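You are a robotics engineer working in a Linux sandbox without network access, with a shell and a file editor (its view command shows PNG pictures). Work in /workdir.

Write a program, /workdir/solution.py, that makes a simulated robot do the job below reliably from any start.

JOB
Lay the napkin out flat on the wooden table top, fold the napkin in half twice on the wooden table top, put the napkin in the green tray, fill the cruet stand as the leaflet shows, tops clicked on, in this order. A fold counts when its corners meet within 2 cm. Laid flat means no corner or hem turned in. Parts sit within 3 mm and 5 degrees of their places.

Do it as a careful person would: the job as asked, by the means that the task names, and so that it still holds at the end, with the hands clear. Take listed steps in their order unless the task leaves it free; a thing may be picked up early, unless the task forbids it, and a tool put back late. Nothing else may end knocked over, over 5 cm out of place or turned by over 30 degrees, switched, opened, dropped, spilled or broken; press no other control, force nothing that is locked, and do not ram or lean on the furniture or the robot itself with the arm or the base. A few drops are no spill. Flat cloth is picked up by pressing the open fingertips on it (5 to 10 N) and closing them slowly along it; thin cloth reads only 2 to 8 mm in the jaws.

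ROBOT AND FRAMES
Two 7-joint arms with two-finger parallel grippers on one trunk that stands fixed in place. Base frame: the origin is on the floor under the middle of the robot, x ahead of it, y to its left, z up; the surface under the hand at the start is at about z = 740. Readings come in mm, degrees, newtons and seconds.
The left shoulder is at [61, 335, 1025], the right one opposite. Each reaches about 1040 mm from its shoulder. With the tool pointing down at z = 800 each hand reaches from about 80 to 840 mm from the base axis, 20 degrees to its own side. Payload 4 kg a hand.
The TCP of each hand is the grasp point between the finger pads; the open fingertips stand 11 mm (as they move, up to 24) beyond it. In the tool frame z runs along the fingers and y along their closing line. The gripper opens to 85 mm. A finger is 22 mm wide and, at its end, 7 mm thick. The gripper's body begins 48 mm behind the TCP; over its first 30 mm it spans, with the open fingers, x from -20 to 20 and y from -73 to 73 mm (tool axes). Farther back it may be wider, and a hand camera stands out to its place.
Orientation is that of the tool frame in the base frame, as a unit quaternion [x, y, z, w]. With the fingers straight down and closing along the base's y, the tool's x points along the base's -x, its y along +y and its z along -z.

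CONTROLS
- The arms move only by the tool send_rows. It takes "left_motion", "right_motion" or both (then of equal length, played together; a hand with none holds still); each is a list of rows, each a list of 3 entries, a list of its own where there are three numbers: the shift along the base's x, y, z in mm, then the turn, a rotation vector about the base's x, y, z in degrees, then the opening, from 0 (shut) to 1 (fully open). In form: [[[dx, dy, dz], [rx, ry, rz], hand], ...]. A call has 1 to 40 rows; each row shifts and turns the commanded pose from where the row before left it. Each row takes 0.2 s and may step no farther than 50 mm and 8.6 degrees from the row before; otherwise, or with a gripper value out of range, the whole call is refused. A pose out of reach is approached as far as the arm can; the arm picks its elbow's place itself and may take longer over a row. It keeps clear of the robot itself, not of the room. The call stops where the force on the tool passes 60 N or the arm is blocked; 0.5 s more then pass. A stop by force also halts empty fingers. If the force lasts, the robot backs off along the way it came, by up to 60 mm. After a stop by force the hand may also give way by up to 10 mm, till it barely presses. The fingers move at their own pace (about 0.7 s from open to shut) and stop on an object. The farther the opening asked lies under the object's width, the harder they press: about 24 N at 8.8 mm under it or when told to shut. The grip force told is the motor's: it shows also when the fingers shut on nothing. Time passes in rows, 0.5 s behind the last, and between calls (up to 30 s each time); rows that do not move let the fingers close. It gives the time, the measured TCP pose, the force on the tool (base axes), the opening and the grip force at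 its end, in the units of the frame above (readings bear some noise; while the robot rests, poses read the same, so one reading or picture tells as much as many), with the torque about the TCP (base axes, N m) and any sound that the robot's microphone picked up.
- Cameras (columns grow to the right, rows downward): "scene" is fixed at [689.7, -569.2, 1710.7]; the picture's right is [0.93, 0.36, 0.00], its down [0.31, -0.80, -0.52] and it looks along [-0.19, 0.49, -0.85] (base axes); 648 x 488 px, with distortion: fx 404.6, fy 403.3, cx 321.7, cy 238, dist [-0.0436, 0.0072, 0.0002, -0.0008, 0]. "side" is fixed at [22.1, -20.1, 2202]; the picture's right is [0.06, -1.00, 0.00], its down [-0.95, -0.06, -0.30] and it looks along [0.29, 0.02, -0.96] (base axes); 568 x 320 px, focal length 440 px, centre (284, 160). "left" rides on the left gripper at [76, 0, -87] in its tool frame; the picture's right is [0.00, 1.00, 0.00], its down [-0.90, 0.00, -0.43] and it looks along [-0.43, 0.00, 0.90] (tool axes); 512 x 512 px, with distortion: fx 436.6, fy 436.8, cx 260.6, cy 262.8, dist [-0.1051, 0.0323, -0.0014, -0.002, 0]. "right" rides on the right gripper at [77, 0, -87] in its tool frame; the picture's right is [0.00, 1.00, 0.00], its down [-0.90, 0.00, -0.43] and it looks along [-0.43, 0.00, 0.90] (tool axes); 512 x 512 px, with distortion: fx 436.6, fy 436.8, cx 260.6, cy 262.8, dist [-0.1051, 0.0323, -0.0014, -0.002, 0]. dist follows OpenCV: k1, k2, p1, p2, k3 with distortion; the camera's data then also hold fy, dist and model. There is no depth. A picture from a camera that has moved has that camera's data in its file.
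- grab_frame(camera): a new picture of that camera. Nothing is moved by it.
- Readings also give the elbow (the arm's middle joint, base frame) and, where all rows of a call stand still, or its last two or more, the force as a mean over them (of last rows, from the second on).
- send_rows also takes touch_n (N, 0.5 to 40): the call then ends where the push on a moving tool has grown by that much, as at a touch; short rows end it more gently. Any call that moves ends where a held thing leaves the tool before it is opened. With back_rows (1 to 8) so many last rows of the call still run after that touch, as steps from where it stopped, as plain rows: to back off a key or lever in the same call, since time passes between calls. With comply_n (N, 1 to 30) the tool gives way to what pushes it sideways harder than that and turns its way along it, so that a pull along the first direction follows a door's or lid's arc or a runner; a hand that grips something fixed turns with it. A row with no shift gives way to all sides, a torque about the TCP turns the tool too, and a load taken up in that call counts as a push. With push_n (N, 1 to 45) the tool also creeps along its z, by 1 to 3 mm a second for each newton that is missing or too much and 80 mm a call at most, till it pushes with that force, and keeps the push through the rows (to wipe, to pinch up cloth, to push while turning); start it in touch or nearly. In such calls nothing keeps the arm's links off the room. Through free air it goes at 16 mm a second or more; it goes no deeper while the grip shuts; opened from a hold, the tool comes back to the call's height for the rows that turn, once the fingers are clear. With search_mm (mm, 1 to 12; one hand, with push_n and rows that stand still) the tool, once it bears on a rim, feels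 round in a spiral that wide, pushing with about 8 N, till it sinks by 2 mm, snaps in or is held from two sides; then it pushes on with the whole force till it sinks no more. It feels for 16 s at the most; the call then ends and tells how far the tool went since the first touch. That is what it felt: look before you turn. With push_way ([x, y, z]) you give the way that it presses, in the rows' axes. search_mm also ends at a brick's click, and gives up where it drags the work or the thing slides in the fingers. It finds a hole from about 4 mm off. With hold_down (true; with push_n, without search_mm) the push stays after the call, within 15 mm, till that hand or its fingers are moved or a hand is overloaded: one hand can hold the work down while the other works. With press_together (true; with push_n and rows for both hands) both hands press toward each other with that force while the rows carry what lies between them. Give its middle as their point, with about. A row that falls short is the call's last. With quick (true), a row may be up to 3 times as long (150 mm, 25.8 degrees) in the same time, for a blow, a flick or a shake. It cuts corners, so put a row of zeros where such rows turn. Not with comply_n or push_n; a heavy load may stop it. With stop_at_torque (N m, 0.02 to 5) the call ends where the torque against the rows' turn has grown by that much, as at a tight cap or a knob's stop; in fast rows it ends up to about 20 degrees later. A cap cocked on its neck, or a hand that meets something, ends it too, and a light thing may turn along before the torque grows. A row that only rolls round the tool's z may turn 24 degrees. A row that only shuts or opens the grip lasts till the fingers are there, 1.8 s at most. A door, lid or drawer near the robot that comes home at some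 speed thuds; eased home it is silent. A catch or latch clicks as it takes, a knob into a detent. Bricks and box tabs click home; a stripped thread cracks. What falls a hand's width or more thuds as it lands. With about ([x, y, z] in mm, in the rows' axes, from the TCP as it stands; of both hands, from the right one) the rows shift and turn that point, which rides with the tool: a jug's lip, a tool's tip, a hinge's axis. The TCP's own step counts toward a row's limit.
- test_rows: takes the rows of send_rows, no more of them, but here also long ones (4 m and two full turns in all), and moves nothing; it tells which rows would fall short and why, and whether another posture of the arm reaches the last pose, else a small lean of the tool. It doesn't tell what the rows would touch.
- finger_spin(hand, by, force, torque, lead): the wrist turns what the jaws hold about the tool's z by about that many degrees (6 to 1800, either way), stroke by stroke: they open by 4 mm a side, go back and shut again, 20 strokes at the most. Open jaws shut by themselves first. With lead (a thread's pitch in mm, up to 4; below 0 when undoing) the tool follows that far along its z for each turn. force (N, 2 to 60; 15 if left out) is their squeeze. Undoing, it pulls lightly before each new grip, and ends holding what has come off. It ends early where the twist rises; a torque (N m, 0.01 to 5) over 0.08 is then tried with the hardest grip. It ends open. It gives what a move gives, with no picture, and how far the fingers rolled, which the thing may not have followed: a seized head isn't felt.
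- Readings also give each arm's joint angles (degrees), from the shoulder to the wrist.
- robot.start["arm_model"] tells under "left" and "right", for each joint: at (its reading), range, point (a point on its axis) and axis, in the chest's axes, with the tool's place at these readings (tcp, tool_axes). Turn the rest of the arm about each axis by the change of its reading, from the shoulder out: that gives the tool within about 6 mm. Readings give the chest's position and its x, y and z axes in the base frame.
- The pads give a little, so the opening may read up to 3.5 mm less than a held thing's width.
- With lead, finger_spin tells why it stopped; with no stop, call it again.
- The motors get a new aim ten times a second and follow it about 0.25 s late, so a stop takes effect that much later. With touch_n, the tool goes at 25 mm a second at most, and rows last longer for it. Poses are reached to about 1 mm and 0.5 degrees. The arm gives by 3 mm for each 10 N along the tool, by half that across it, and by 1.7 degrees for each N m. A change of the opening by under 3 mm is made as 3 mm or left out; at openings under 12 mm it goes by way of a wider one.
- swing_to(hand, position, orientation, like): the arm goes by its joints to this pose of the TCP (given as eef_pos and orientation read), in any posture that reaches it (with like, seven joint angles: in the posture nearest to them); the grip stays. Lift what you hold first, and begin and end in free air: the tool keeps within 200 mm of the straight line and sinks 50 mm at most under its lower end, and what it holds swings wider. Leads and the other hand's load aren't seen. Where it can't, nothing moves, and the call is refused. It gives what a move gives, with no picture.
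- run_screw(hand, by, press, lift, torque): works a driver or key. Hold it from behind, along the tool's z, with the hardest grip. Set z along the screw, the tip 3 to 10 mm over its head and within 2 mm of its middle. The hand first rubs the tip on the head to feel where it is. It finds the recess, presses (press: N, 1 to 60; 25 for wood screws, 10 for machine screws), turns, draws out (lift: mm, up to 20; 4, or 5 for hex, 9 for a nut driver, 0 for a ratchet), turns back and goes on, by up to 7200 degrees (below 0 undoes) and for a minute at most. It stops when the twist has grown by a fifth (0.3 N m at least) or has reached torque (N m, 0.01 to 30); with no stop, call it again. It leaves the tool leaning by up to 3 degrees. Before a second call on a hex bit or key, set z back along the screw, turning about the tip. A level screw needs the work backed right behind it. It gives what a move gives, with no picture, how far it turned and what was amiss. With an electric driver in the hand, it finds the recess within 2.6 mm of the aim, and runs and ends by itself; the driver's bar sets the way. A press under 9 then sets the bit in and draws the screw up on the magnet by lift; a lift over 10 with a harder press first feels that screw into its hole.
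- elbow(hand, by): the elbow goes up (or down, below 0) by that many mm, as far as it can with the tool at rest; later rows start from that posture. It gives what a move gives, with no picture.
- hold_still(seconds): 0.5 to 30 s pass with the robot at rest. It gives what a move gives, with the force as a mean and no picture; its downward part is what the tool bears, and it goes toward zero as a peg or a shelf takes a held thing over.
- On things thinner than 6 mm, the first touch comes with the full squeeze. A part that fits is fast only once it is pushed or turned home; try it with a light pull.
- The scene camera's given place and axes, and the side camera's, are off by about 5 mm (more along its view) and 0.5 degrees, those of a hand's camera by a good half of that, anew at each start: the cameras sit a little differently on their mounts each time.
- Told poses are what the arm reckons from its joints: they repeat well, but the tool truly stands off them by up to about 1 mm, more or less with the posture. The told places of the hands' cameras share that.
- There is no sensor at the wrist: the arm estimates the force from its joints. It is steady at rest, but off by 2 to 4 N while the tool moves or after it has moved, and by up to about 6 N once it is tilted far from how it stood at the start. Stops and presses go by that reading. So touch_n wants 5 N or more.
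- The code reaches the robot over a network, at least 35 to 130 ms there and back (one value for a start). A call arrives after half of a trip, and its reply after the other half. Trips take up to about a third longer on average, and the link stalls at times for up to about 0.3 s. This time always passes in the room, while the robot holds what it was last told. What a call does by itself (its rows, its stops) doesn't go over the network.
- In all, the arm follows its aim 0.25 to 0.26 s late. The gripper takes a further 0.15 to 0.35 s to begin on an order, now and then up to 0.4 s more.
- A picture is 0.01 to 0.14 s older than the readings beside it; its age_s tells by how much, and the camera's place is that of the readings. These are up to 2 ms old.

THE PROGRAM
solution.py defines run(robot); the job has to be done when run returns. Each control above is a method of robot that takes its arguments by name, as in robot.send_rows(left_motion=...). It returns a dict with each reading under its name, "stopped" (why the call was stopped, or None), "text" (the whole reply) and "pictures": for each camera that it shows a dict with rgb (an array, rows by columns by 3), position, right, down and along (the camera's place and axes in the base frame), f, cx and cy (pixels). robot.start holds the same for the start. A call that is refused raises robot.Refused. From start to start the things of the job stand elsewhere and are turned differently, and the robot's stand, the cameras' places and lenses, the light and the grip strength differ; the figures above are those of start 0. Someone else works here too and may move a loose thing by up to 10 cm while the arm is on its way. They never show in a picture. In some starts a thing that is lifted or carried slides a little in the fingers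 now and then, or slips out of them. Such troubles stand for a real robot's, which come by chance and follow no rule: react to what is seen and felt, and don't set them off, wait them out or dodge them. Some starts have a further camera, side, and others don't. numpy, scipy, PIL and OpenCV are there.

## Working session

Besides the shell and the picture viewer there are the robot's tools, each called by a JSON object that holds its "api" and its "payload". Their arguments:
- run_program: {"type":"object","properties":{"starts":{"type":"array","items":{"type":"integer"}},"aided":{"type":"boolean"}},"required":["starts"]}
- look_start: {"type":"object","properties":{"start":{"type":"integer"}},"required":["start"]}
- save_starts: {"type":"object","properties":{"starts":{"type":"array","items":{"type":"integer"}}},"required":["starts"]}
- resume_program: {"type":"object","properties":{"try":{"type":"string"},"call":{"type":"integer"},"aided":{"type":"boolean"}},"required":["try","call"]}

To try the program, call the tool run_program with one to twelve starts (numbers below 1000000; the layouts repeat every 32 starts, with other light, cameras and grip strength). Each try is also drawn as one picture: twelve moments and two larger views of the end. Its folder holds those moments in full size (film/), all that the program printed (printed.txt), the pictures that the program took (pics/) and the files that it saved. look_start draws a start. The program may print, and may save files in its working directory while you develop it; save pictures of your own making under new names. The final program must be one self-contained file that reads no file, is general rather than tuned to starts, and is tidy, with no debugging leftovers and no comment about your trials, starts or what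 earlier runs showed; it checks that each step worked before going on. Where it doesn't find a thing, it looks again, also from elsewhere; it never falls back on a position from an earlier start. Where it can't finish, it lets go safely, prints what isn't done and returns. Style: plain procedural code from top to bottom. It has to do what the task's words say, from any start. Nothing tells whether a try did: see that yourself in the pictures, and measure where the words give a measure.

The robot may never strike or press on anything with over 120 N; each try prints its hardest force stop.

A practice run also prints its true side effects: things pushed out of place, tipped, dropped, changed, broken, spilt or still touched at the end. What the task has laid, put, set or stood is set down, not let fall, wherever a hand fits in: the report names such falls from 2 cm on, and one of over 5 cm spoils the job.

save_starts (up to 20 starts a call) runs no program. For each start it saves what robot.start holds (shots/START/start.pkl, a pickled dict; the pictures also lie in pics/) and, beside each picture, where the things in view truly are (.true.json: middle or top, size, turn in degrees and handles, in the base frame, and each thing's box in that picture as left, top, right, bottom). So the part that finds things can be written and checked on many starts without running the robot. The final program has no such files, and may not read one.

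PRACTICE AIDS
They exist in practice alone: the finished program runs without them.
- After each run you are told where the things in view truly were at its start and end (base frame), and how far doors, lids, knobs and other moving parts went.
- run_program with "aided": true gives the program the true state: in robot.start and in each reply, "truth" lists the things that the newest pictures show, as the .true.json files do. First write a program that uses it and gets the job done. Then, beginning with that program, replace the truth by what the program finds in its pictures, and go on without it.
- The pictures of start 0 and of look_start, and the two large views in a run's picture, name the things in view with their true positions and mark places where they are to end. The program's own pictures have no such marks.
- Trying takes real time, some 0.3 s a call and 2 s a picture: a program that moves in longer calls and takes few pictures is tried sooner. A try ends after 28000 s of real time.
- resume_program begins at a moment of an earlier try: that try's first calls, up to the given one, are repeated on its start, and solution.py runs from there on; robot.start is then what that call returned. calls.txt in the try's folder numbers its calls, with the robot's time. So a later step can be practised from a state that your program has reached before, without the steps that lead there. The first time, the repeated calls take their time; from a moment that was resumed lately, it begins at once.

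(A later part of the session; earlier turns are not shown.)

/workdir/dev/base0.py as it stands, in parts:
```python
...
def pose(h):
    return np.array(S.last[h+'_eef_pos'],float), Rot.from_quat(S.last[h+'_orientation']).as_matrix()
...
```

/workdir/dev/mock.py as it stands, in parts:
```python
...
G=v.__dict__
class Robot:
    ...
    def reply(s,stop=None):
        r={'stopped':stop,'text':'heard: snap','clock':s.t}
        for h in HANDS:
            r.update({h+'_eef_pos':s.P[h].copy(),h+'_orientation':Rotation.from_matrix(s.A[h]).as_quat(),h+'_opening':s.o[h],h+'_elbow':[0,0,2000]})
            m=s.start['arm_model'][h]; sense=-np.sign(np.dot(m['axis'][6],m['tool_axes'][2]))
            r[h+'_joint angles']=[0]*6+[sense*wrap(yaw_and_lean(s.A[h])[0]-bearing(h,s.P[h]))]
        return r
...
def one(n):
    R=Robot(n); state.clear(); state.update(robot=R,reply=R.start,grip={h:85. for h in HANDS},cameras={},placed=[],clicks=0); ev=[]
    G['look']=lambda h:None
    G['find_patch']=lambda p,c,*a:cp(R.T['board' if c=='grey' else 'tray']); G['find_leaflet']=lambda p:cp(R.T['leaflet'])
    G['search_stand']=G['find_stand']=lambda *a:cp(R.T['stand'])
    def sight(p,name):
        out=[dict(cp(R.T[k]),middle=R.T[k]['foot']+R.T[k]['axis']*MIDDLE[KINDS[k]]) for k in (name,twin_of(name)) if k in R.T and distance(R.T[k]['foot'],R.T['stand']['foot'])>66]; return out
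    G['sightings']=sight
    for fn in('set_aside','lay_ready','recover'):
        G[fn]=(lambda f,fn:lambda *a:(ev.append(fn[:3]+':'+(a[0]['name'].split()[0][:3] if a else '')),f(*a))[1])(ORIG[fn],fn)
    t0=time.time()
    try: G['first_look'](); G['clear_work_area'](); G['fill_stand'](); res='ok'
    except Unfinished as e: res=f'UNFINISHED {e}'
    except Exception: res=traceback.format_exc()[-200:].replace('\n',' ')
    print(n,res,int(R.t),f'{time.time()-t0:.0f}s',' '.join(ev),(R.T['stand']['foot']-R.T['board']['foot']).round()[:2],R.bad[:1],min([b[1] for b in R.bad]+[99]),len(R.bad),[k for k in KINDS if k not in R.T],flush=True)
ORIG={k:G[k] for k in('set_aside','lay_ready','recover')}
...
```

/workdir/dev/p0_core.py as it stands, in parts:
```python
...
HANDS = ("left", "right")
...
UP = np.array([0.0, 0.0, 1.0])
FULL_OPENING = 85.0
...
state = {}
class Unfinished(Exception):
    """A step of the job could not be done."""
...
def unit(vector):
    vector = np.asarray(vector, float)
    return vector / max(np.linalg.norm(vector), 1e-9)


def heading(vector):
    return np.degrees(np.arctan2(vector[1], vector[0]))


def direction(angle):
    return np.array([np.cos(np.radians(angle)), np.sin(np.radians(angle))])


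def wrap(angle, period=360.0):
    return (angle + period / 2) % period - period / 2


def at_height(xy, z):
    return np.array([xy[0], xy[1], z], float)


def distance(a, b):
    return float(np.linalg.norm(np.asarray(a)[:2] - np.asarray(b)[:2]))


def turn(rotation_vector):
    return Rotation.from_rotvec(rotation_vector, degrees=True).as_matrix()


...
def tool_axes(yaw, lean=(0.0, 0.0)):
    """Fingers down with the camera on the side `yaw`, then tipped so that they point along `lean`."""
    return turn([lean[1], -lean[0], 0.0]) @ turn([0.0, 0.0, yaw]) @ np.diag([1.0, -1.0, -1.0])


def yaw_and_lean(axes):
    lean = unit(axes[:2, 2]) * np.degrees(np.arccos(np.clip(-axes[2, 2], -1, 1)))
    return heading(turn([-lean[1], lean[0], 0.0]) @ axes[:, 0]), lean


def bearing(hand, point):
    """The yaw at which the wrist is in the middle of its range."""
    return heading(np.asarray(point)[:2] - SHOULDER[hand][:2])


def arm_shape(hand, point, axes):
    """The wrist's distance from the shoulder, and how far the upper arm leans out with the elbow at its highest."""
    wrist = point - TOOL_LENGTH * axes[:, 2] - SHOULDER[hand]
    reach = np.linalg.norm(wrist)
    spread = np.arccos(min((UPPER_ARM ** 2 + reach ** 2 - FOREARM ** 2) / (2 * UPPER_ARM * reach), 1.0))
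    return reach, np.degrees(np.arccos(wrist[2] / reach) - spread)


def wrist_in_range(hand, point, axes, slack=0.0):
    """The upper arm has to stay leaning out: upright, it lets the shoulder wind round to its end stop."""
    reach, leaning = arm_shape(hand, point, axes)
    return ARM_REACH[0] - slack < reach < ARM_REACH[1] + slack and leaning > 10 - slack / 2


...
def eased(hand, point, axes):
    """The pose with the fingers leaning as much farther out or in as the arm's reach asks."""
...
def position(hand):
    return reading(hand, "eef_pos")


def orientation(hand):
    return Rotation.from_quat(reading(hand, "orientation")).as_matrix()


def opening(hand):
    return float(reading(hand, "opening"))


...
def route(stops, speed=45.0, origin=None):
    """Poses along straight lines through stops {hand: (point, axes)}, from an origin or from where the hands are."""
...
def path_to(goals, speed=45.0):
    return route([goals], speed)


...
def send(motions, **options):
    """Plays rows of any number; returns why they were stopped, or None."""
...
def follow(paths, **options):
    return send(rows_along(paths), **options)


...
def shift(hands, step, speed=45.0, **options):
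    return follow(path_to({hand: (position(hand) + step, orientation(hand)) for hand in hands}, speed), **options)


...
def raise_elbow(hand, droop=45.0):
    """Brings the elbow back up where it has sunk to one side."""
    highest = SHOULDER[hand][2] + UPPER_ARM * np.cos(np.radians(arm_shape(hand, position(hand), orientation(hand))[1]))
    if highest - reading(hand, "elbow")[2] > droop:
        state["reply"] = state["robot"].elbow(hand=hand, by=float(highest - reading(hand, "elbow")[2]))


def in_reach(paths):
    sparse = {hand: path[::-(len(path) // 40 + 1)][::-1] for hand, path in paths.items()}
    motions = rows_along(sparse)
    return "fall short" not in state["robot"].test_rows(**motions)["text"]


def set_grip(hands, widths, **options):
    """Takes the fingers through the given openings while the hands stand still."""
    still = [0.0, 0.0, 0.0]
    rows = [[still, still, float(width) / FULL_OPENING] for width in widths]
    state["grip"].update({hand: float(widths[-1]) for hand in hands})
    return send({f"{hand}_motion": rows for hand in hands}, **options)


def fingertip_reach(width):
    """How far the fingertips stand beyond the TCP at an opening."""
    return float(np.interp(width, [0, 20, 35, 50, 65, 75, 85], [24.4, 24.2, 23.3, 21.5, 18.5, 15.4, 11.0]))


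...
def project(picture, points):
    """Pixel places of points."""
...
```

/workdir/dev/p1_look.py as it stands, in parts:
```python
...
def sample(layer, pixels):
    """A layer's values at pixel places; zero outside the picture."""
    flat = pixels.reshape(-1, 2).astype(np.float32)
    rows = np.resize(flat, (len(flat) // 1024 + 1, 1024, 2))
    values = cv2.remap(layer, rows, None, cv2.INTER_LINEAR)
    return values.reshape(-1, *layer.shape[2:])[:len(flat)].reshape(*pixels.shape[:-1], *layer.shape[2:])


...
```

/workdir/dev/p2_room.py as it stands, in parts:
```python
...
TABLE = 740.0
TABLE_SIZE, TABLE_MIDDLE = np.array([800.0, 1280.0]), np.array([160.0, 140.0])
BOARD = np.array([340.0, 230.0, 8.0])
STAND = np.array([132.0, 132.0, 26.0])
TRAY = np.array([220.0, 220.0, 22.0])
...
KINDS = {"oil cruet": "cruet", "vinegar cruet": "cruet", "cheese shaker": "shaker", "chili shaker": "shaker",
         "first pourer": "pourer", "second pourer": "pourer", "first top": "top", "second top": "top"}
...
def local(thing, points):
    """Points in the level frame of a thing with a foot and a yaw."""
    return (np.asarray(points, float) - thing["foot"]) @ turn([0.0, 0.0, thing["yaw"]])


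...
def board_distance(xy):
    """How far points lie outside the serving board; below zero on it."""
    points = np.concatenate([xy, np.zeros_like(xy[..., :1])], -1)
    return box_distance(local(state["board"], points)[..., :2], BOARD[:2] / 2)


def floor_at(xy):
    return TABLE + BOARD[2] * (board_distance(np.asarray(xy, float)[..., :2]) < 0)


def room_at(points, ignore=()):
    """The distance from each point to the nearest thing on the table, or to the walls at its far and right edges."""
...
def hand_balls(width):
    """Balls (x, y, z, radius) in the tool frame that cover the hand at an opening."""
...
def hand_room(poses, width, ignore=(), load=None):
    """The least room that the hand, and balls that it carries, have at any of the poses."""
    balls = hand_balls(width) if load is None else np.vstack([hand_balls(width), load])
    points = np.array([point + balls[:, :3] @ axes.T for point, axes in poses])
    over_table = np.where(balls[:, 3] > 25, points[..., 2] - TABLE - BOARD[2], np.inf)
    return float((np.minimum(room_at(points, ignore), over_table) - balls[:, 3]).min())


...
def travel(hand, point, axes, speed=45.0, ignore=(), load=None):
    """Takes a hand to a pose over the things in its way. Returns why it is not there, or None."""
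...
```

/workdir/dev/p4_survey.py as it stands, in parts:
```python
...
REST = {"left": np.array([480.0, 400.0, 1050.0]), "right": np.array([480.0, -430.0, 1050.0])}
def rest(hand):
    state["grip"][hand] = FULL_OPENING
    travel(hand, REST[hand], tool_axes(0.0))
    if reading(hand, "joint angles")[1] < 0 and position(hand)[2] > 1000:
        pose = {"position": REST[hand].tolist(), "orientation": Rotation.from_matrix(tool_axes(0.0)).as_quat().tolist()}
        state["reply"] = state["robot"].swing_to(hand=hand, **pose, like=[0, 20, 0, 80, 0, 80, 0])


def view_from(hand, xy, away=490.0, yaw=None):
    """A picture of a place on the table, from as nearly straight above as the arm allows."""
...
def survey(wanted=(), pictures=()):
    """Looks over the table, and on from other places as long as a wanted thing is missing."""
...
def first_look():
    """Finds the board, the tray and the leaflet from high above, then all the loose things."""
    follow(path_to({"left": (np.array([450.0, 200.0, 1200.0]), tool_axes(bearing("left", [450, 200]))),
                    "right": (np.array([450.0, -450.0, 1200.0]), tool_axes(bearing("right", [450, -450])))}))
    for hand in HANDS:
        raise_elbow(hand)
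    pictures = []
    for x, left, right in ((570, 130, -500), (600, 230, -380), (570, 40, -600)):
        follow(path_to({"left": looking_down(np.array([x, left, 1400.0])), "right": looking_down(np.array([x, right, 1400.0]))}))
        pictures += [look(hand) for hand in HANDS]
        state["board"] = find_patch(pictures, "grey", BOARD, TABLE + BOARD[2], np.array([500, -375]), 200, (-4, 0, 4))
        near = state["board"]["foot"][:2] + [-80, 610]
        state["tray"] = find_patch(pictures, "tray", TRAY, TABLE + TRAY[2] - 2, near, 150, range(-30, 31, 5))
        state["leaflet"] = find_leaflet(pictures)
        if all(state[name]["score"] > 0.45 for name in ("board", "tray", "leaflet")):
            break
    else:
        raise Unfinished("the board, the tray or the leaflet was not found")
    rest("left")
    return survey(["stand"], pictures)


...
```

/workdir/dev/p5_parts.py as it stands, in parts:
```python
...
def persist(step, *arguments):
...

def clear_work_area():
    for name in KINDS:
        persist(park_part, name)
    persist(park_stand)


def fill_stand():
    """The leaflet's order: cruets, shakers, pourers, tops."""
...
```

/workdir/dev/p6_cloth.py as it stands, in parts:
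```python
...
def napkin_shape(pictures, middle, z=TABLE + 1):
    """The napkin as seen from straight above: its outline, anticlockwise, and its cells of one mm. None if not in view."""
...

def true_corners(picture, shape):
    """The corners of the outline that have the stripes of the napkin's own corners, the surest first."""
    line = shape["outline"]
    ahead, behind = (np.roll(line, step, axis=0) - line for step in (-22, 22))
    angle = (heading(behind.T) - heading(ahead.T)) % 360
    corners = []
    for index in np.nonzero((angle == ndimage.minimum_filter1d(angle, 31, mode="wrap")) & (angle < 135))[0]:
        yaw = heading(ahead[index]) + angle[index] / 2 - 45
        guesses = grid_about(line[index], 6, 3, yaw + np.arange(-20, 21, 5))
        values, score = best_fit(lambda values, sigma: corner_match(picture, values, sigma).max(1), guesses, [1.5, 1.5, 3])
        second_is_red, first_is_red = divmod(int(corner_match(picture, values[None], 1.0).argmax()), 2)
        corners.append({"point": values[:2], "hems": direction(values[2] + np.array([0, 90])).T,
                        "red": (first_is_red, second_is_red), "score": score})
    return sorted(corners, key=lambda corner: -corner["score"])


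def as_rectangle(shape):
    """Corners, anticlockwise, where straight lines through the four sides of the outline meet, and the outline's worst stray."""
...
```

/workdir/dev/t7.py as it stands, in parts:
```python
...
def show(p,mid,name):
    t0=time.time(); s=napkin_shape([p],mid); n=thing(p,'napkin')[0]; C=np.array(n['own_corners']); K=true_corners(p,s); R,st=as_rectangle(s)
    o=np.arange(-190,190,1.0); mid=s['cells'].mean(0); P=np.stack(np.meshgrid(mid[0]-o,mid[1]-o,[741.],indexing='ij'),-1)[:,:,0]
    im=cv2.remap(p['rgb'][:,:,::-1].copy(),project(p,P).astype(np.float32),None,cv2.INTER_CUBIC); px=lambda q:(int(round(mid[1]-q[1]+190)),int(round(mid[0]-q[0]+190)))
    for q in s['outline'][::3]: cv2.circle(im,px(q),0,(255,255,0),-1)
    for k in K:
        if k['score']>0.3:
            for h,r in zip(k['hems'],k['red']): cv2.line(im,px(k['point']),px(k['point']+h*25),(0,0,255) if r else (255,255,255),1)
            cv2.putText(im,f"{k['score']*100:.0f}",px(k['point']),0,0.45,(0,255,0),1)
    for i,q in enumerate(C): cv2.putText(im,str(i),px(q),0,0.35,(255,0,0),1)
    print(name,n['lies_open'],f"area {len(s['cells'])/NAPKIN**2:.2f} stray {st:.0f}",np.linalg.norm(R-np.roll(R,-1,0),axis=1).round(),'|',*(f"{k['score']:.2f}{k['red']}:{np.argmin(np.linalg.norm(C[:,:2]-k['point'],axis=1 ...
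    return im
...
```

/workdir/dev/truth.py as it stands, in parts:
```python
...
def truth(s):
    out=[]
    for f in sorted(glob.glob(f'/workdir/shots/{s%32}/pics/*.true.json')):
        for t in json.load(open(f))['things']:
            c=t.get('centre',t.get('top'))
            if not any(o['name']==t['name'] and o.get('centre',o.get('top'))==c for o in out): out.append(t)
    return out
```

View /workdir/view/m.png

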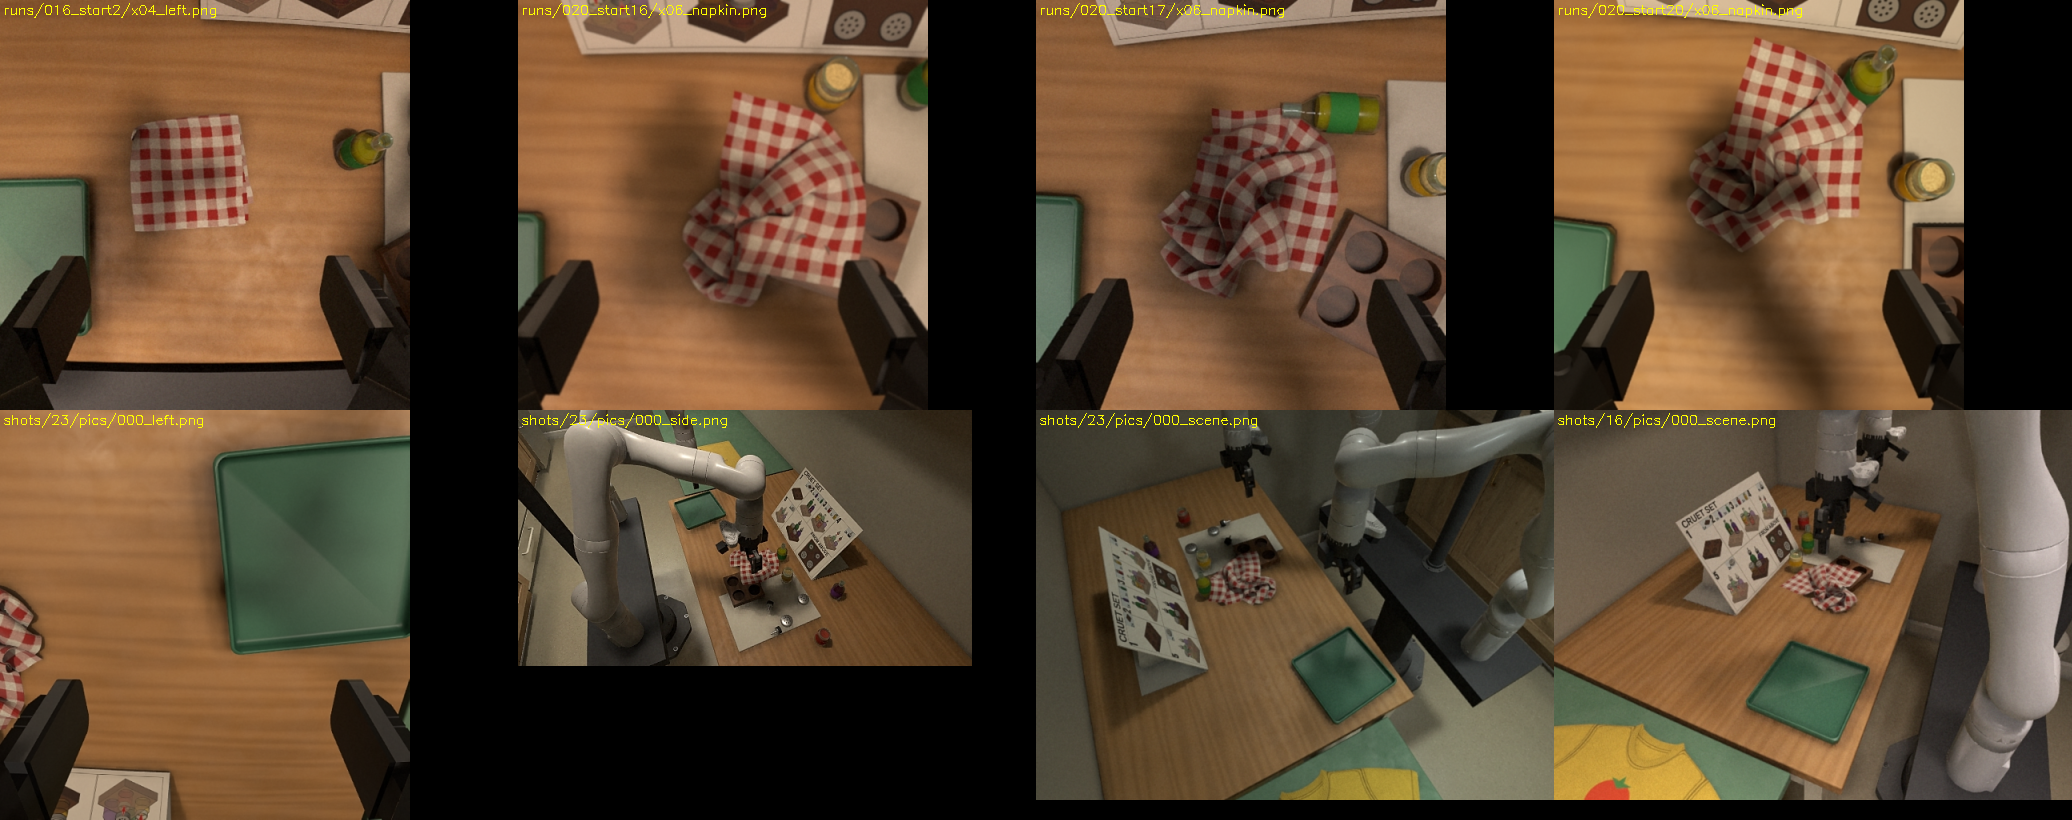

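```bash
cd /workdir; cat > dev/p7_napkin.py <<'E'


# ---------------------------------------------------------------- handling the napkin

SIDE = {"left": 1, "right": -1}
FINGERS = 24.0
# Where the fingers pinch a corner: along the hem between the hands, and in from it.
CORNER_PINCH = [32.0, 14.0]


def work_middle():
    """The middle of the free strip between the board, the tray, the leaflet and the table's near edge."""
    board, tray = state["board"]["foot"], state["tray"]
    tray_side = tray["foot"][1] - TRAY[0] / np.sqrt(2) * np.cos(np.radians(abs(wrap(tray["yaw"], 90)) - 45))
    y = (board[1] + BOARD[1] / 2 + tray_side) / 2
    x = max(470.0, board[0] + TABLE_MIDDLE[0] - TABLE_SIZE[0] / 2 + NAPKIN / 2 + 45)
    far_hem = np.array([(NAPKIN / 2 + 40, side * NAPKIN / 2, TABLE) for side in (1, -1)])
    while local(state["leaflet"], far_hem + [x, y, 0])[:, 0].max() > 0:
        x -= 4
    return np.array([x, y])


def see_napkin(place, z=TABLE + 1):
    """The whole napkin as the left camera sees it from above; it is searched for if it is not at the place."""
    if distance(position("right"), REST["right"]) > 5:
        rest("right")
    elsewhere = [work_middle() + offset for offset in ((0, 0), (0, 300), (0, -200))]
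    for _ in range(7):
        picture = view_from("left", place - [15, 0], yaw=0.0)
        shape = napkin_shape([picture], place, z)
        if shape is None:
            place = elsewhere[0]
            elsewhere = elsewhere[1:] + [place]
            continue
        shape["picture"] = picture
        middle = (shape["outline"].min(0) + shape["outline"].max(0)) / 2
        around = np.c_[shape["outline"], 0 * shape["outline"][:, 0] + z][:, None] + np.mgrid[-9:10:18, -9:10:18, :1].reshape(3, -1).T
        if distance(middle, place) < 25 or distance(middle, place) < 90 and sample(picture["clear"], project(picture, around)).min() > 0.5:
            return shape
        place = middle
    raise Unfinished("the napkin was not found")


def tip_pose(hand, tip, yaw, pitch=0.0, roll=0.0, fingers=FINGERS):
    """The pose with the fingertips' lowest edge at a point, leaning as much more as the arm's reach asks."""
    outward = direction(bearing(hand, tip))
    way = direction(yaw) if abs(direction(yaw) @ outward) > 0.6 and tip[2] < TABLE + 40 else outward
    for more in sorted(range(-48, 49, 2), key=abs) + [0]:
        axes = tool_axes(yaw, direction(yaw) * pitch + direction(yaw + 90) * roll + way * more)
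        point = tip - axes[:, 2] * fingers + UP * 11 * abs(axes[2, 0])
        if wrist_in_range(hand, point, axes):
            break
    return point, axes


def pair_at(middle, z, angle, span, turns, fingers=FINGERS):
    """Poses of both hands, `span` apart on a line that runs toward the left one; turns are (yaw off the line, pitch, roll)."""
    return {hand: tip_pose(hand, at_height(middle + direction(angle) * SIDE[hand] * span / 2, z),
                           angle + turns[hand][0], *turns[hand][1:], fingers=fingers) for hand in turns}


def gap_between(poses, width):
    balls = hand_balls(width)
    left, right = (poses[hand][0] + balls[:, :3] @ poses[hand][1].T for hand in HANDS)
    return float((np.linalg.norm(left[:, None] - right, axis=2) - balls[:, 3] - balls[:, 3:]).min())


def strain(hand, pose, width):
    """How awkward a pose is for an arm: its lean, its wrist's turn and how near it comes to things."""
    yaw, lean = yaw_and_lean(pose[1])
    swing = abs(wrap(yaw - bearing(hand, pose[0])))
    return (np.linalg.norm(lean) / 12 + max(swing - 130, 0) ** 2 / 150 + max(5 - hand_room([pose], width), 0)
            + 50 * (not wrist_in_range(hand, *pose)))


def plan_pair(stages, span, yaws, width, roll=0.0):
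    """The least awkward turns for both hands through stages (middle, z, angle), the first of them on the cloth, and their cost."""
    options = {hand: [] for hand in HANDS}
    for hand in HANDS:
        for yaw in yaws[hand]:
            for pitch in range(-24, 25, 6):
                turns = (yaw, pitch, roll * np.sin(np.radians(yaw + 90)))
                poses = [pair_at(*stage, span, {hand: turns})[hand] for stage in stages]
                askew = abs(poses[0][1][2, 1]) * 57 - abs(roll)
                cost = np.mean([strain(hand, pose, width * (pose is poses[0])) for pose in poses]) + abs(askew)
                options[hand].append((cost, turns, poses))
    plans = [(left[0] + right[0] + max(45 - min(gap_between(dict(zip(HANDS, poses)), width) for poses in zip(left[2], right[2])), 0) / 4,
              {"left": left[1], "right": right[1]}) for left in options["left"] for right in options["right"]]
    return min(plans, key=lambda plan: plan[0])


def come_over(poses, width, height):
    """Brings the hands, each from its own side, to a height over poses. False if the arms cannot get there."""
    for hand, (point, axes) in poses.items():
        state["grip"][hand] = width
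        beside = eased(hand, point + [0, SIDE[hand] * 50 * (len(poses) - 1), 100], axes)
        if distance(position(hand), point) > 200 or position(hand)[2] > point[2] + 150:
            travel(hand, *beside)
    paths = path_to({hand: (point + UP * height, axes) for hand, (point, axes) in poses.items()}, 35)
    return in_reach({hand: paths[hand] + [poses[hand]] for hand in poses}) and not follow(paths)


def holding(hands=HANDS):
    return all(opening(hand) > 0.7 for hand in hands)


def clear_off(hands=HANDS):
    """Opens the fingers a little and lifts them off the cloth."""
    set_grip(hands, [12, 24] if max(state["grip"][hand] for hand in hands) < 12 else [state["grip"][hands[0]]])
    follow(path_to({hand: eased(hand, position(hand) + UP * 90, orientation(hand)) for hand in hands}, 25))


def slide_fingers(ways, widths, force):
    """Takes pressed fingers through openings while each hand moves its way by half of the change, so one finger stays put."""
    start = state["grip"][next(iter(ways))]
    steps = np.abs(np.diff([start, *widths])) / 2
    state["grip"].update({hand: float(widths[-1]) for hand in ways})
    send({f"{hand}_motion": [[[*(way * step).tolist(), 0.0], [0.0, 0.0, 0.0], float(width) / FULL_OPENING]
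                             for step, width in zip(steps, widths)] for hand, way in ways.items()}, push_n=force)


def pinch(poses, width, way=np.zeros(2)):
    """Presses the open fingertips on the cloth and closes them along it. True if each hand then holds it."""
    hands = list(poses)
    if not come_over(poses, width, 50):
        return False
    follow(path_to({hand: (point + UP * 6, axes) for hand, (point, axes) in poses.items()}, 8), touch_n=12)
    set_grip(hands, [width] * 7, push_n=8)
    slide_fingers({hand: way for hand in hands}, np.linspace(width, 0, 6)[1:], 7)
    shift(hands, UP * 12, 10)
    if not holding(hands):
        clear_off(hands)
    return state["grip"][hands[0]] == 0


def lay_down(start, end, floor, hang, angle, span, turns):
    """Lowers hanging cloth along a curve that keeps it drawn out behind the hands."""
    shares = np.linspace(0, 1, int(distance(start, end) / 13))
    follow(route([pair_at(start + (end - start) * share, floor + 6 + hang * (1 - share ** 1.6), angle, span, turns)
                  for share in shares]))


def plain_spots(shape):
    """Places on the napkin where both fingertips land on cloth, with room for the hand."""
    cells = shape["cells"][shape["depth"] >= min(26, 0.7 * shape["depth"].max())][::7]
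    room = room_at(np.c_[cells, np.zeros(len(cells)) + TABLE + 10], ["tray"])
    return cells[room >= min(50, room.max())]


def fetch_napkin(shape, aside=0.0):
    """Lifts the napkin with one hand off whatever it lies on and lays it lengthwise in the free strip."""
    middle, spots = work_middle() + [0, aside], plain_spots(shape)
    spot = spots[np.argmin(np.linalg.norm(spots - spots.mean(0) - state["random"].normal(size=2) * 25, axis=1))]
    in_tray = np.abs(local(state["tray"], at_height(spot, 0))[:2]).max() < TRAY[0] / 2
    tip = at_height(spot, floor_at(spot) + 5 * in_tray)
    hand, yaw = min(((hand, yaw) for hand in HANDS for yaw in range(-90, 91, 30)),
                    key=lambda way: strain(way[0], tip_pose(way[0], tip, way[1]), 50) + (way[0] == "right") + abs(way[1]) / 200)
    if hand == "right":
        rest("left")
    if pinch({hand: tip_pose(hand, tip, yaw)}, 50):
        turns = {hand: (0.0, 0.0, 0.0)}
        follow(route([{hand: tip_pose(hand, at_height(spot, 1060), yaw)}, pair_at(middle + [150, 0], 1060, 0, 0, turns)], 35))
        lay_down(middle + [150, 0], middle - [130, 0], TABLE + 6, 260, 0, 0, turns)
        clear_off([hand])


def corner_hold(corner, hem):
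    along, inward = corner["hems"][hem], corner["hems"][1 - hem]
    return {"point": corner["point"] + along * CORNER_PINCH[0] + inward * CORNER_PINCH[1], "along": along, "inward": inward}


def ways_to_hold(shape):
    """Pairs of places to lift the napkin by, with their worth: best are two of its corners that share a hem."""
    corners = [corner for corner in true_corners(shape["picture"], shape) if corner["score"] > 0.27][:5]
    spots = plain_spots(shape)
    spots = [{"point": spot} for spot in np.unique(spots[np.argmax(spots @ direction(np.arange(0, 360, 30)), axis=0)], axis=0)]
    ways = [(distance(first["point"], second["point"]) / 900, first, second) for index, first in enumerate(spots) for second in spots[:index]]
    for index, first in enumerate(corners):
        for spot in spots:
            hem = int(np.argmax(first["hems"] @ (spot["point"] - first["point"])))
            ways.append((first["score"] - 0.3 + first["hems"][hem] @ (spot["point"] - first["point"]) / 800, corner_hold(first, hem), spot))
        for second in corners[:index]:
            between = second["point"] - first["point"]
            for mine, its in ((0, 1), (1, 0), (0, 0), (1, 1)):
                stripes_fit = first["red"][mine] == second["red"][its] and first["red"][1 - mine] != second["red"][1 - its]
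                facing = (first["hems"][mine] - second["hems"][its]) @ unit(between) / 2
                straight = facing > 0.95 and np.linalg.norm(between) > 265
                if np.linalg.norm(between) < NAPKIN + 12 and (stripes_fit or straight):
                    worth = first["score"] + second["score"] + 0.3 * facing + 0.2 * (mine != its) - 0.4 * (not stripes_fit) - 0.3
                    ways.append((worth, corner_hold(first, mine), corner_hold(second, its)))
    return [way for way in ways if distance(way[1]["point"], way[2]["point"]) > 135]


def plan_spreading(left, right):
    """How the hands pinch at two places and which way they then draw the napkin out, and the cost of it."""
    between = left["point"] - right["point"]
    plan = {"middle": (left["point"] + right["point"]) / 2, "angle": heading(between), "span": np.linalg.norm(between), "off": {}}
    yaws, bulk = {}, 0.0
    for hand, hold in zip(HANDS, (left, right)):
        along = hold.get("along", -SIDE[hand] * unit(between))
        swing = wrap(heading(along) + SIDE[hand] * 90 - bearing(hand, hold["point"]))
        plan["off"][hand] = np.clip(swing, -135, 135) - swing
        yaws[hand] = [bearing(hand, hold["point"]) + np.clip(swing, -135, 135) - plan["angle"]]
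        bulk += hold.get("inward", np.zeros(2)) @ direction(heading(along) + SIDE[hand] * 90)
    plan["way"] = 1 if bulk < -0.5 else -1
    plan["z"] = max(floor_at(left["point"]), floor_at(right["point"]))
    cost, plan["turns"] = plan_pair([(plan["middle"], plan["z"], plan["angle"])], plan["span"], yaws, 38)
    crossed = max(abs(wrap(plan["angle"] - 90)) - 95, 0)
    return cost + sum(map(abs, plan["off"].values())) / 12 + crossed / 8 + (plan["way"] > 0), plan


def spread(shape, boldness):
    """Lifts the napkin by two places, draws it taut and lays it down again. False if the hands found no hold."""
    ways = [(worth + boldness * state["random"].normal(), first, second) for worth, first, second in ways_to_hold(shape)]
    plans = []
    for worth, first, second in sorted(ways, key=lambda way: -way[0])[:8]:
        for holds in ((first, second), (second, first)):
            if holds[0]["point"][1] > holds[1]["point"][1] - 90:
                cost, plan = plan_spreading(*holds)
                plans += [(cost / 15 - worth, plan)] * int(cost < 14)
    if not plans:
        return False
    plan = min(plans, key=lambda entry: entry[0])[1]
    span, turns, way = plan["span"], plan["turns"], plan["way"]
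    if not pinch(pair_at(plan["middle"], plan["z"], plan["angle"], span, turns), 38):
        return False
    middle, angle = work_middle(), 90 + wrap(plan["angle"] - 90)
    level = {hand: np.array([plan["off"][hand] - 90, 0.0, 0.0]) for hand in HANDS}
    stops = [pair_at(plan["middle"], TABLE + 110, angle, span - 12, turns)]
    for share in (0.25, 0.5, 0.75, 1.0):
        blend = {hand: level[hand] + (1 - share) * (turns[hand] + np.array([plan["angle"] - angle, 0, 0]) - level[hand]) for hand in HANDS}
        stops.append(pair_at(plan["middle"] + (middle - plan["middle"]) * share, TABLE + min(110 + 330 * share, 335),
                             angle + (90 - angle) * share, min(span - 12, span + (240 - span) * share), blend))
    follow(route(stops, 35))
    tips = [position(hand) + orientation(hand)[:, 2] * FINGERS for hand in HANDS]
    wide = np.arange(3.0, (290 - distance(*tips)) / 2, 3.0)
    if len(wide) and holding():
        follow({hand: [(position(hand) + [0, SIDE[hand] * step, 0], orientation(hand)) for step in wide] for hand in HANDS}, touch_n=6)
    span = distance(*(position(hand) + orientation(hand)[:, 2] * FINGERS for hand in HANDS)) - 4
    end = middle + [way * (NAPKIN / 2 - CORNER_PINCH[1]), 0]
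    start = np.array([max(end[0] - way * 335, 235), end[1]])
    follow(route([pair_at(start, TABLE + 325, 90, span, level)], 35))
    lay_down(start, end, TABLE, 292, 90, span, level)
    set_grip(HANDS, [0] * 4, push_n=4)
    slide_fingers({hand: np.array([0.0, SIDE[hand]]) for hand in HANDS}, [13, 26, 38, 38, 38], 4)
    clear_off()
    return True


def both_ways(stages, span, yaws, width, roll=0.0):
    """The better of the two ways to share out the ends of a line: its cost, stages and turns."""
    plans = []
    for flip in (0, 180):
        turned = [(middle, z, angle + flip) for middle, z, angle in stages]
        crossed = max(abs(wrap(turned[0][2] - 90)) - 95, 0)
        if crossed < 45:
            cost, turns = plan_pair(turned, span, dict.fromkeys(HANDS, yaws), width, roll * (1 - flip / 90))
            plans.append((cost + crossed / 8, turned, turns))
    return min(plans, key=lambda plan: plan[0])


def smooth(shape, corners):
    """Draws ridges out of the spread napkin with the open fingertips of both hands, wherever it lies too narrow."""
    pulls = 0
    for first, second, third, fourth in (corners, np.roll(corners, -1, axis=0)):
        for share in (0.18, 0.82):
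            ends = [shape["outline"][np.argmin(np.linalg.norm(shape["outline"] - a - (b - a) * share, axis=1))]
                    for a, b in ((fourth, third), (first, second))]
            width, middle = distance(*ends), np.mean(ends, axis=0)
            if width > NAPKIN - 7:
                continue
            _, ((_, _, angle),), turns = both_ways([(middle, TABLE, heading(ends[0] - ends[1]))], width, (0, 180), FULL_OPENING)
            over, on = (pair_at(middle, TABLE + up, angle, width - 2 * inset, turns, fingertip_reach(FULL_OPENING))
                        for up, inset in ((20, 32), (4, 12)))
            if come_over(over, FULL_OPENING, 25):
                follow(route([over, on], 10))
                set_grip(HANDS, [FULL_OPENING] * 4, push_n=5)
                step = at_height(direction(angle), 0) * (NAPKIN + 4 - width) / 10
                follow({hand: [(position(hand) + SIDE[hand] * step * count, orientation(hand)) for count in range(1, 6)] for hand in HANDS}, push_n=4)
                shift(HANDS, UP * 45, 25)
                pulls += 1
    return pulls


def on_free_wood(shape):
    line = np.c_[shape["outline"], np.zeros(len(shape["outline"])) + TABLE]
    return board_distance(line[:, :2]).min() > -1 and room_at(line).min() > -3


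def measure(shape):
    """The corners of the napkin's outline, the lengths of its sides, and how far it strays from that figure."""
    corners, stray = as_rectangle(shape)
    return corners, np.linalg.norm(np.roll(corners, -1, axis=0) - corners, axis=1), stray


def lay_flat():
    """Works on the napkin until it lies flat and square on the wood. Returns its corners."""
    smoothed = misses = passes = 0
    for _ in range(24):
        shape = see_napkin(work_middle())
        corners, sides, stray = measure(shape)
        if sides.min() > NAPKIN - 9 and sides.max() < NAPKIN + 12 and stray < 8 and on_free_wood(shape):
            return corners
        if sides.min() > NAPKIN - 45 and stray < 22 and smoothed < 2 and smooth(shape, corners):
            smoothed += 1
        elif misses < 3 and passes % 5 < 4 and spread(shape, 0.06 * (passes % 5) + 0.12 * misses):
            smoothed, misses, passes = 0, 0, passes + 1
        elif misses < 2 and passes % 5 < 4:
            misses += 1
        else:
            fetch_napkin(see_napkin(work_middle()))
            smoothed, misses, passes = 0, 0, passes + 1
    raise Unfinished("the napkin could not be laid flat")


def fold(ends, inset, width, square, runs):
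    """Pinches the crease between two points near its ends, lifts it and lays it down, so that the halves lie on each other."""
    middle, span = np.mean(ends, axis=0), distance(*ends) - 2 * inset
    angle = square + wrap(heading(ends[0] - ends[1]) - square, 180)
    plans = [both_ways([(middle, TABLE, angle), (start, TABLE + 165, square), (end, TABLE, square)], span, (0, 180), width) for start, end in runs]
    _, (first, (start, _, square), (end, _, _)), turns = min(plans, key=lambda plan: plan[0])
    if not pinch(pair_at(*first, span, turns), width):
        return False
    follow(route([pair_at(middle + unit(start - end) * 30, TABLE + 170, first[2], span, turns)], 20))
    span *= 1.02
    follow(route([pair_at(start, TABLE + 165, square, span, turns)], 25))
    lay_down(start, end, TABLE, 135, square, span, turns)
    held = holding()
    clear_off()
    return held


def folded_to(shape, length, width):
    """The napkin's corners if its outline has the size that even layers give, else None."""
    corners, sides, stray = measure(shape)
    excess = np.sort(sides) - [width, width, length, length]
    return corners if stray < 13 and excess.min() > -14 and excess.max() < 13 else None


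def fold_first(corners):
    """Folds the flat napkin about a line that runs away from the robot."""
    middle = work_middle()
    runs = [(middle - [0, way * 140], middle + [0, way * 125]) for way in (1, -1)]
    fold([corners[1:3].mean(0), corners[[3, 0]].mean(0)], 16, 38, 0, runs)
    return folded_to(see_napkin(middle), NAPKIN, NAPKIN / 2)


def fold_second(corners):
    """Folds the long strip across, with the crease on the far side."""
    middle = np.array([work_middle()[0], corners.mean(0)[1]])
    fold([corners[2:4].mean(0), corners[:2].mean(0)], 22, 56, 90, [(middle - [145, 0], middle + [125, 0])])
    return folded_to(see_napkin(middle + [45, 0]), NAPKIN / 2, NAPKIN / 2)


CARRY = {"width": 44, "inner": 24, "roll": 8, "start": 125}


def put_in_tray(corners):
    """Takes the folded napkin by its far crease, one finger of each hand on it and one beyond, and lays it in the tray."""
    tray, width = state["tray"], CARRY["width"]
    angle, square = heading(corners[2] - corners[1]), 90 + wrap(tray["yaw"], 90)
    ahead, span = direction(angle - 90), distance(corners[1], corners[2]) - 44
    middle = corners[1:3].mean(0) + ahead * (width / 2 - CARRY["inner"])
    start, end = (tray["foot"][:2] + direction(square - 90) * along for along in (-CARRY["start"], 70))
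    stages = [(middle, TABLE + 3, angle), (start, TABLE + 165, square), (end, TABLE + 5, square)]
    _, _, turns = both_ways(stages, span, (0, 180), width, CARRY["roll"])
    if pinch(pair_at(*stages[0], span, turns), width, -ahead):
        turns = {hand: (*turns[hand][:2], 0.0) for hand in HANDS}
        lifted = middle - ahead * 60
        follow(route([pair_at(lifted + (start - lifted) * share, TABLE + 215, angle + (square - angle) * share, span, turns)
                      for share in (0.0, 0.33, 0.67, 1.0)], 22))
        lay_down(start, end, TABLE + 9, 150, square, span, turns)
        clear_off()
    shape = see_napkin(tray["foot"][:2], TABLE + 9)
    inside = np.abs(local(tray, np.c_[shape["outline"], 0 * shape["outline"][:, 0]])[:, :2]).max() < TRAY[0] / 2 - 8
    return inside, folded_to(shape, NAPKIN / 2, NAPKIN / 2)


def uncover_stand():
    """Takes the napkin off the stand, if it lies on it."""
    for _ in range(3):
        shape = see_napkin(work_middle() - [0, 60])
        cells = np.c_[shape["cells"], np.zeros(len(shape["cells"]))]
        if "stand" in state and np.sum(np.abs(local(state["stand"], cells)[:, :2]).max(1) < STAND[0] / 2 - 6) < 700:
            return
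        fetch_napkin(shape, 70)
        rest("left")
        survey(["stand"])


def do_napkin():
    for _ in range(4):
        corners = fold_first(lay_flat())
        corners = None if corners is None else fold_second(corners)
        for _ in range(3):
            if corners is not None:
                inside, corners = put_in_tray(corners)
                if inside and corners is not None:
                    return
                if inside:
                    fetch_napkin(see_napkin(state["tray"]["foot"][:2]))
    raise Unfinished("the napkin could not be folded and put in the tray")
E
python3 - <<'E'
import re
p='/workdir/dev/p4_survey.py'; s=open(p).read()
s=s.replace('''    rest("left")
    return survey(["stand"], pictures)''','''    rest("left")
    survey((), pictures)''')
open(p,'w').write(s)
p='/workdir/dev/p5_parts.py'; s=open(p).read()
s=s.replace('''def clear_work_area():
    for name in KINDS:
        persist(park_part, name)
    persist(park_stand)


''','')
open(p,'w').write(s)
E
cat > dev/p8_job.py <<'E'


# ---------------------------------------------------------------- the job

def clear_work_area():
    """Moves the bottles and the stand out of the strip where the napkin is to be spread."""
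    if "stand" not in state:
        uncover_stand()
        rest("left")
    for name in KINDS:
        persist(park_part, name)
    uncover_stand()
    rest("left")
    persist(park_stand)
E
cat > dev/mock2.py <<'E'
import sys
src=open('/workdir/dev/mock.py').read().split('ORIG={k')[0]; exec(src)
np.set_printoptions(suppress=True,linewidth=200,precision=0)
class R2(Robot):
    def send_rows(s,**k):
        hs=[h for h in HANDS if h+'_motion' in k]
        for i in range(len(k[hs[0]+'_motion'])):
            for h in hs:
                d,r,o=k[h+'_motion'][i]; assert np.linalg.norm(d)<=50.01 and np.linalg.norm(r)<=8.6,(d,r)
                s.P[h]=s.P[h]+d; s.A[h]=turn(r)@s.A[h]; s.o[h]=max(o*85,1.9)
                w,q=arm_shape(h,s.P[h],s.A[h]); sw=abs(wrap(yaw_and_lean(s.A[h])[0]-bearing(h,s.P[h])))
                M=s.M; M['reach']=max(M['reach'],w); M['near']=min(M['near'],w); M['q2']=min(M['q2'],q); M['swing']=max(M['swing'],sw); M['room']=min(M['room'],hand_room([(s.P[h],s.A[h])],s.o[h]))
                if s.P[h][2]<800: M['lean']=max(M['lean'],np.linalg.norm(yaw_and_lean(s.A[h])[1]))
            s.M['gap']=min(s.M['gap'],gap_between({h:(s.P[h],s.A[h]) for h in HANDS},max(s.o.values()))); s.t+=0.2
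        s.t+=0.6; return s.reply()
def stage(R,name,f,*a):
    R.M=dict(reach=0,near=999,q2=99,swing=0,room=99,gap=999,lean=0); t=R.t; t0=time.time(); f(*a); M=R.M
    bad=[f'{k}{M[k]:.0f}' for k,b in(('reach',M['reach']>724),('near',M['near']<250),('q2',M['q2']<6),('swing',M['swing']>148),('room',M['room']<1),('gap',M['gap']<38),('lean',M['lean']>19)) if b]
    return f"{name}[{R.t-t:.0f}s {' '.join(bad)}]"
def square(m,a,b): return np.array([m+[-a,-b],m+[a,-b],m+[a,b],m+[-a,b]],float)
def shape_of(C):
    L=np.vstack([np.linspace(a,b,200,endpoint=False) for a,b in zip(C,np.roll(C,-1,0))]); g=np.stack(np.meshgrid(np.arange(C[:,0].min(),C[:,0].max(),2),np.arange(C[:,1].min(),C[:,1].max(),2)),-1).reshape(-1,2)
    return {'outline':L,'cells':g,'depth':np.array([cv2.pointPolygonTest(C.astype(np.float32),q.tolist(),True) for q in g]),'picture':None}
def see(place,z=0):
    rest('right'); view_from('left',place-[15,0],yaw=0.0); return shape_of(square(place,78,78))
G['see_napkin']=see; G['look']=lambda h:None
for n in (map(int,sys.argv[1:]) if len(sys.argv)>1 else range(32)):
    R=R2(n); state.clear(); state.update(robot=R,reply=R.start,grip={h:85. for h in HANDS},cameras={},placed=[],clicks=0,random=np.random.default_rng(0))
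    for k in('board','tray','leaflet'): state[k]=R.T[k]
    for h in HANDS: R.P[h]=REST[h].copy(); R.A[h]=tool_axes(0)
    state['reply']=R.reply(); m=work_middle(); out=[]; t0=time.time()
    stage(R,'',see,m); C=square(m,156,156)
    def corner(i,C): return {'point':C[i],'hems':np.array([unit(C[(i+1)%4]-C[i]),unit(C[i-1]-C[i])]),'red':[(0,1),(0,0),(1,0),(1,1)][i],'score':0.7}
    nk=np.array([t for t in truth(n) if t['name']=='napkin'][0]['own_corners'])[:,:2]
    first=[{'point':nk[2],'hems':direction(np.array([160,250])).T,'red':(1,1),'score':.6},{'point':nk[3],'hems':direction(np.array([-12,78])).T,'red':(1,0),'score':.6}]
    for tag,K in(('s0',first),('s-',[corner(3,C),corner(0,C)]),('s+',[corner(1,C),corner(2,C)])):
        G['true_corners']=lambda *a:K; out.append(stage(R,tag,lambda:(spread(shape_of(C if tag!='s0' else square(nk.mean(0),50,50)),0) or out.append('NOHOLD'),see(m))))
    out.append(stage(R,'sm',lambda:(smooth(shape_of(square(m,148,145)),square(m,148,145)),see(m))))
    out.append(stage(R,'f1',fold_first,C)); y=np.sign((position('left')-m)[1]*0+1)
    out.append(stage(R,'f2',fold_second,square(m+[0,45],156,78)))
    out.append(stage(R,'tr',put_in_tray,square(m+[50,45],78,78)))
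    print(n,m,*out,f'{time.time()-t0:.0f}s',flush=True)
E
cd dev; timeout 550 python3 mock2.py 0 2 4 7 12 19 20 22 31
```

```text
Traceback (most recent call last):
  File "/workdir/dev/mock2.py", line 39, in <module>
    out.append(stage(R,'f1',fold_first,C)); y=np.sign((position('left')-m)[1]*0+1)
                                                       ~~~~~~~~~~~~~~~~^~
ValueError: operands could not be broadcast together with shapes (3,) (2,) 
```

```bash
cd /workdir/dev; sed -i "s/; y=np.sign.*$//" mock2.py; timeout 550 python3 mock2.py 0 2 4 7 12 19 20 22 31
```

```text
0 [470.  15.] s0[39s ] s-[35s room-8] s+[35s ] sm[53s gap22] f1[28s ] f2[30s ] tr[33s room-6 lean25] 1s
2 [ 462. -100.] s0[39s gap21] s-[34s ] s+[34s ] sm[56s gap2] f1[28s ] f2[30s ] tr[33s room-6 lean25] 1s
4 [458.  18.] s0[40s gap16] s-[35s room-6] s+[35s ] sm[54s gap22] f1[28s ] f2[30s ] tr[33s room-6 lean25] 1s
7 [ 536. -174.] s0[39s lean22] s-[33s ] s+[34s ] sm[56s gap2] f1[27s ] f2[30s ] tr[32s swing148 room-7 lean20] 1s
12 [486.  12.] s0[40s gap22] s-[35s ] s+[35s ] sm[57s gap22] f1[28s ] f2[30s ] tr[33s room-6 lean25] 1s
19 [470.  40.] s0[40s gap23] s-[35s ] s+[35s ] sm[57s gap22] f1[28s ] f2[30s ] tr[34s room-6 lean25] 1s
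20 [ 446. -140.] s0[38s ] s-[34s room-4] s+[34s ] sm[56s gap2] f1[34s ] f2[30s ] tr[33s room-6 gap37 lean25] 1s
22 [486.  38.] NOHOLD s0[2s ] s-[35s ] s+[35s ] sm[57s gap22] f1[28s ] f2[30s ] tr[33s swing149 room-7 lean22] 1s
31 [ 536. -191.] s0[38s lean30] s-[33s room-15] s+[34s ] sm[56s gap2] f1[27s ] f2[30s ] tr[32s room-7 lean25] 1s
```

```bash
cd /workdir/dev; python3 - <<'E'
import re
p='p7_napkin.py'; s=open(p).read()
a=s.index('def come_over'); b=s.index('def holding')
s=s[:a]+'''def come_over(poses, width, height):
    """Brings the hands to a height over poses, round each other and the things. False if the arms cannot get there."""
    over = {hand: (point + UP * height, axes) for hand, (point, axes) in poses.items()}
    ways = []
    for hand in poses:
        state["grip"][hand] = width
        raise_elbow(hand)
    for level, aside in ((0, 0), (910, 0), (910, 70), (910, 150), (980, 150), (980, 240)):
        stops = [{hand: eased(hand, at_height(point + [0, SIDE[hand] * aside, 0], max(point[2], level)), axes)
                  for hand, (point, axes) in ends.items()}
                 for ends in ({hand: (position(hand), orientation(hand)) for hand in poses}, over)]
        paths = route(stops + [over], 42)
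        room = min(hand_room(path, width) for path in paths.values())
        if len(poses) == 2:
            room = min(room, *(gap_between(dict(zip(paths, both)), width) - 30 for both in zip(*paths.values())))
        ways.append((-min(room, 12) // 3, len(ways), paths))
    for _, _, paths in sorted(ways):
        if in_reach({hand: paths[hand] + [poses[hand]] for hand in poses}):
            return not follow(paths)
    return False


'''+s[b:]
open(p,'w').write(s)
p='mock2.py'; s=open(p).read()
s=s.replace("M['room']=min(M['room'],hand_room([(s.P[h],s.A[h])],s.o[h]))","rm=hand_room([(s.P[h],s.A[h])],s.o[h],s.ign); M['at']=(h[0],s.P[h].round().tolist()) if rm<M['room'] else M['at']; M['room']=min(M['room'],rm)")
s=s.replace("R.M=dict(","R.ign=['tray'] if name=='tr' else []; R.M=dict(at=0,")
s=s.replace("""{' '.join(bad)}]\"""","""{' '.join(bad)}{M['at'] if M['room']<1 else ''}{TURNS[-1] if name in('tr','f2','s0') and TURNS else ''}]\"""")
s=s.replace("G['see_napkin']=see;","TURNS=[]; _pa=pinch\ndef _p(poses,*a):\n    TURNS.append(''.join(f\" {h[0]}{yaw_and_lean(p[1])[0]:.0f}/{np.linalg.norm(yaw_and_lean(p[1])[1]):.0f}\" for h,p in poses.items())); return _pa(poses,*a)\nG['pinch']=_p; G['see_napkin']=see;")
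open(p,'w').write(s)
E
timeout 550 python3 mock2.py 0 2 4 7 12 19 20 22 31
```

```text
0 [470.  15.] s0[36s  l-20/0 r-96/0] s-[32s room-8('l', [328.0, 174.0, 770.0])] s+[32s ] sm[49s ] f1[25s ] f2[27s  l90/12 r-90/0] tr[29s lean25 l90/20 r90/25] 1s
2 [ 462. -100.] s0[37s gap21 l-20/0 r-102/0] s-[31s ] s+[32s ] sm[52s gap2] f1[25s ] f2[27s  l90/12 r-90/0] tr[30s lean25 l90/25 r90/20] 1s
4 [458.  18.] s0[37s gap16 l-20/0 r-100/0] s-[32s room-6('l', [316.0, 177.0, 770.0])] s+[32s ] sm[50s ] f1[26s ] f2[27s  l90/6 r-90/6] tr[29s lean25 l90/25 r90/20] 1s
7 [ 536. -174.] s0[36s lean22 l-20/22 r-102/6] s-[31s ] s+[32s ] sm[52s gap2] f1[24s ] f2[27s  l90/12 r-90/0] tr[28s swing148 lean20 l90/20 r-90/8] 1s
12 [486.  12.] s0[37s gap22 l-20/0 r-102/0] s-[32s ] s+[32s ] sm[51s ] f1[25s ] f2[27s  l90/0 r-90/12] tr[29s lean25 l90/20 r90/25] 1s
19 [470.  40.] s0[37s gap23 l-20/0 r-100/0] s-[32s ] s+[32s ] sm[51s ] f1[26s ] f2[27s  l90/12 r-90/0] tr[30s lean25 l90/20 r90/25] 1s
20 [ 446. -140.] s0[35s  l-20/6 r-102/0] s-[31s room-4('l', [304.0, 19.0, 770.0])] s+[31s ] sm[52s gap2] f1[31s ] f2[27s  l90/12 r-90/0] tr[29s gap37 lean25 l90/25 r90/25] 1s
22 [486.  38.] NOHOLD s0[2s  l90/25 r90/25] s-[32s ] s+[32s ] sm[51s ] f1[26s ] f2[27s  l90/12 r-90/0] tr[30s swing149 lean22 l90/10 r-90/10] 1s
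31 [ 536. -191.] s0[35s lean30 l-20/30 r-102/6] s-[31s room-15('l', [394.0, -32.0, 770.0])] s+[32s ] sm[52s gap2] f1[24s ] f2[27s  l90/12 r-90/0] tr[29s lean25 l90/25 r-90/8] 2s
```

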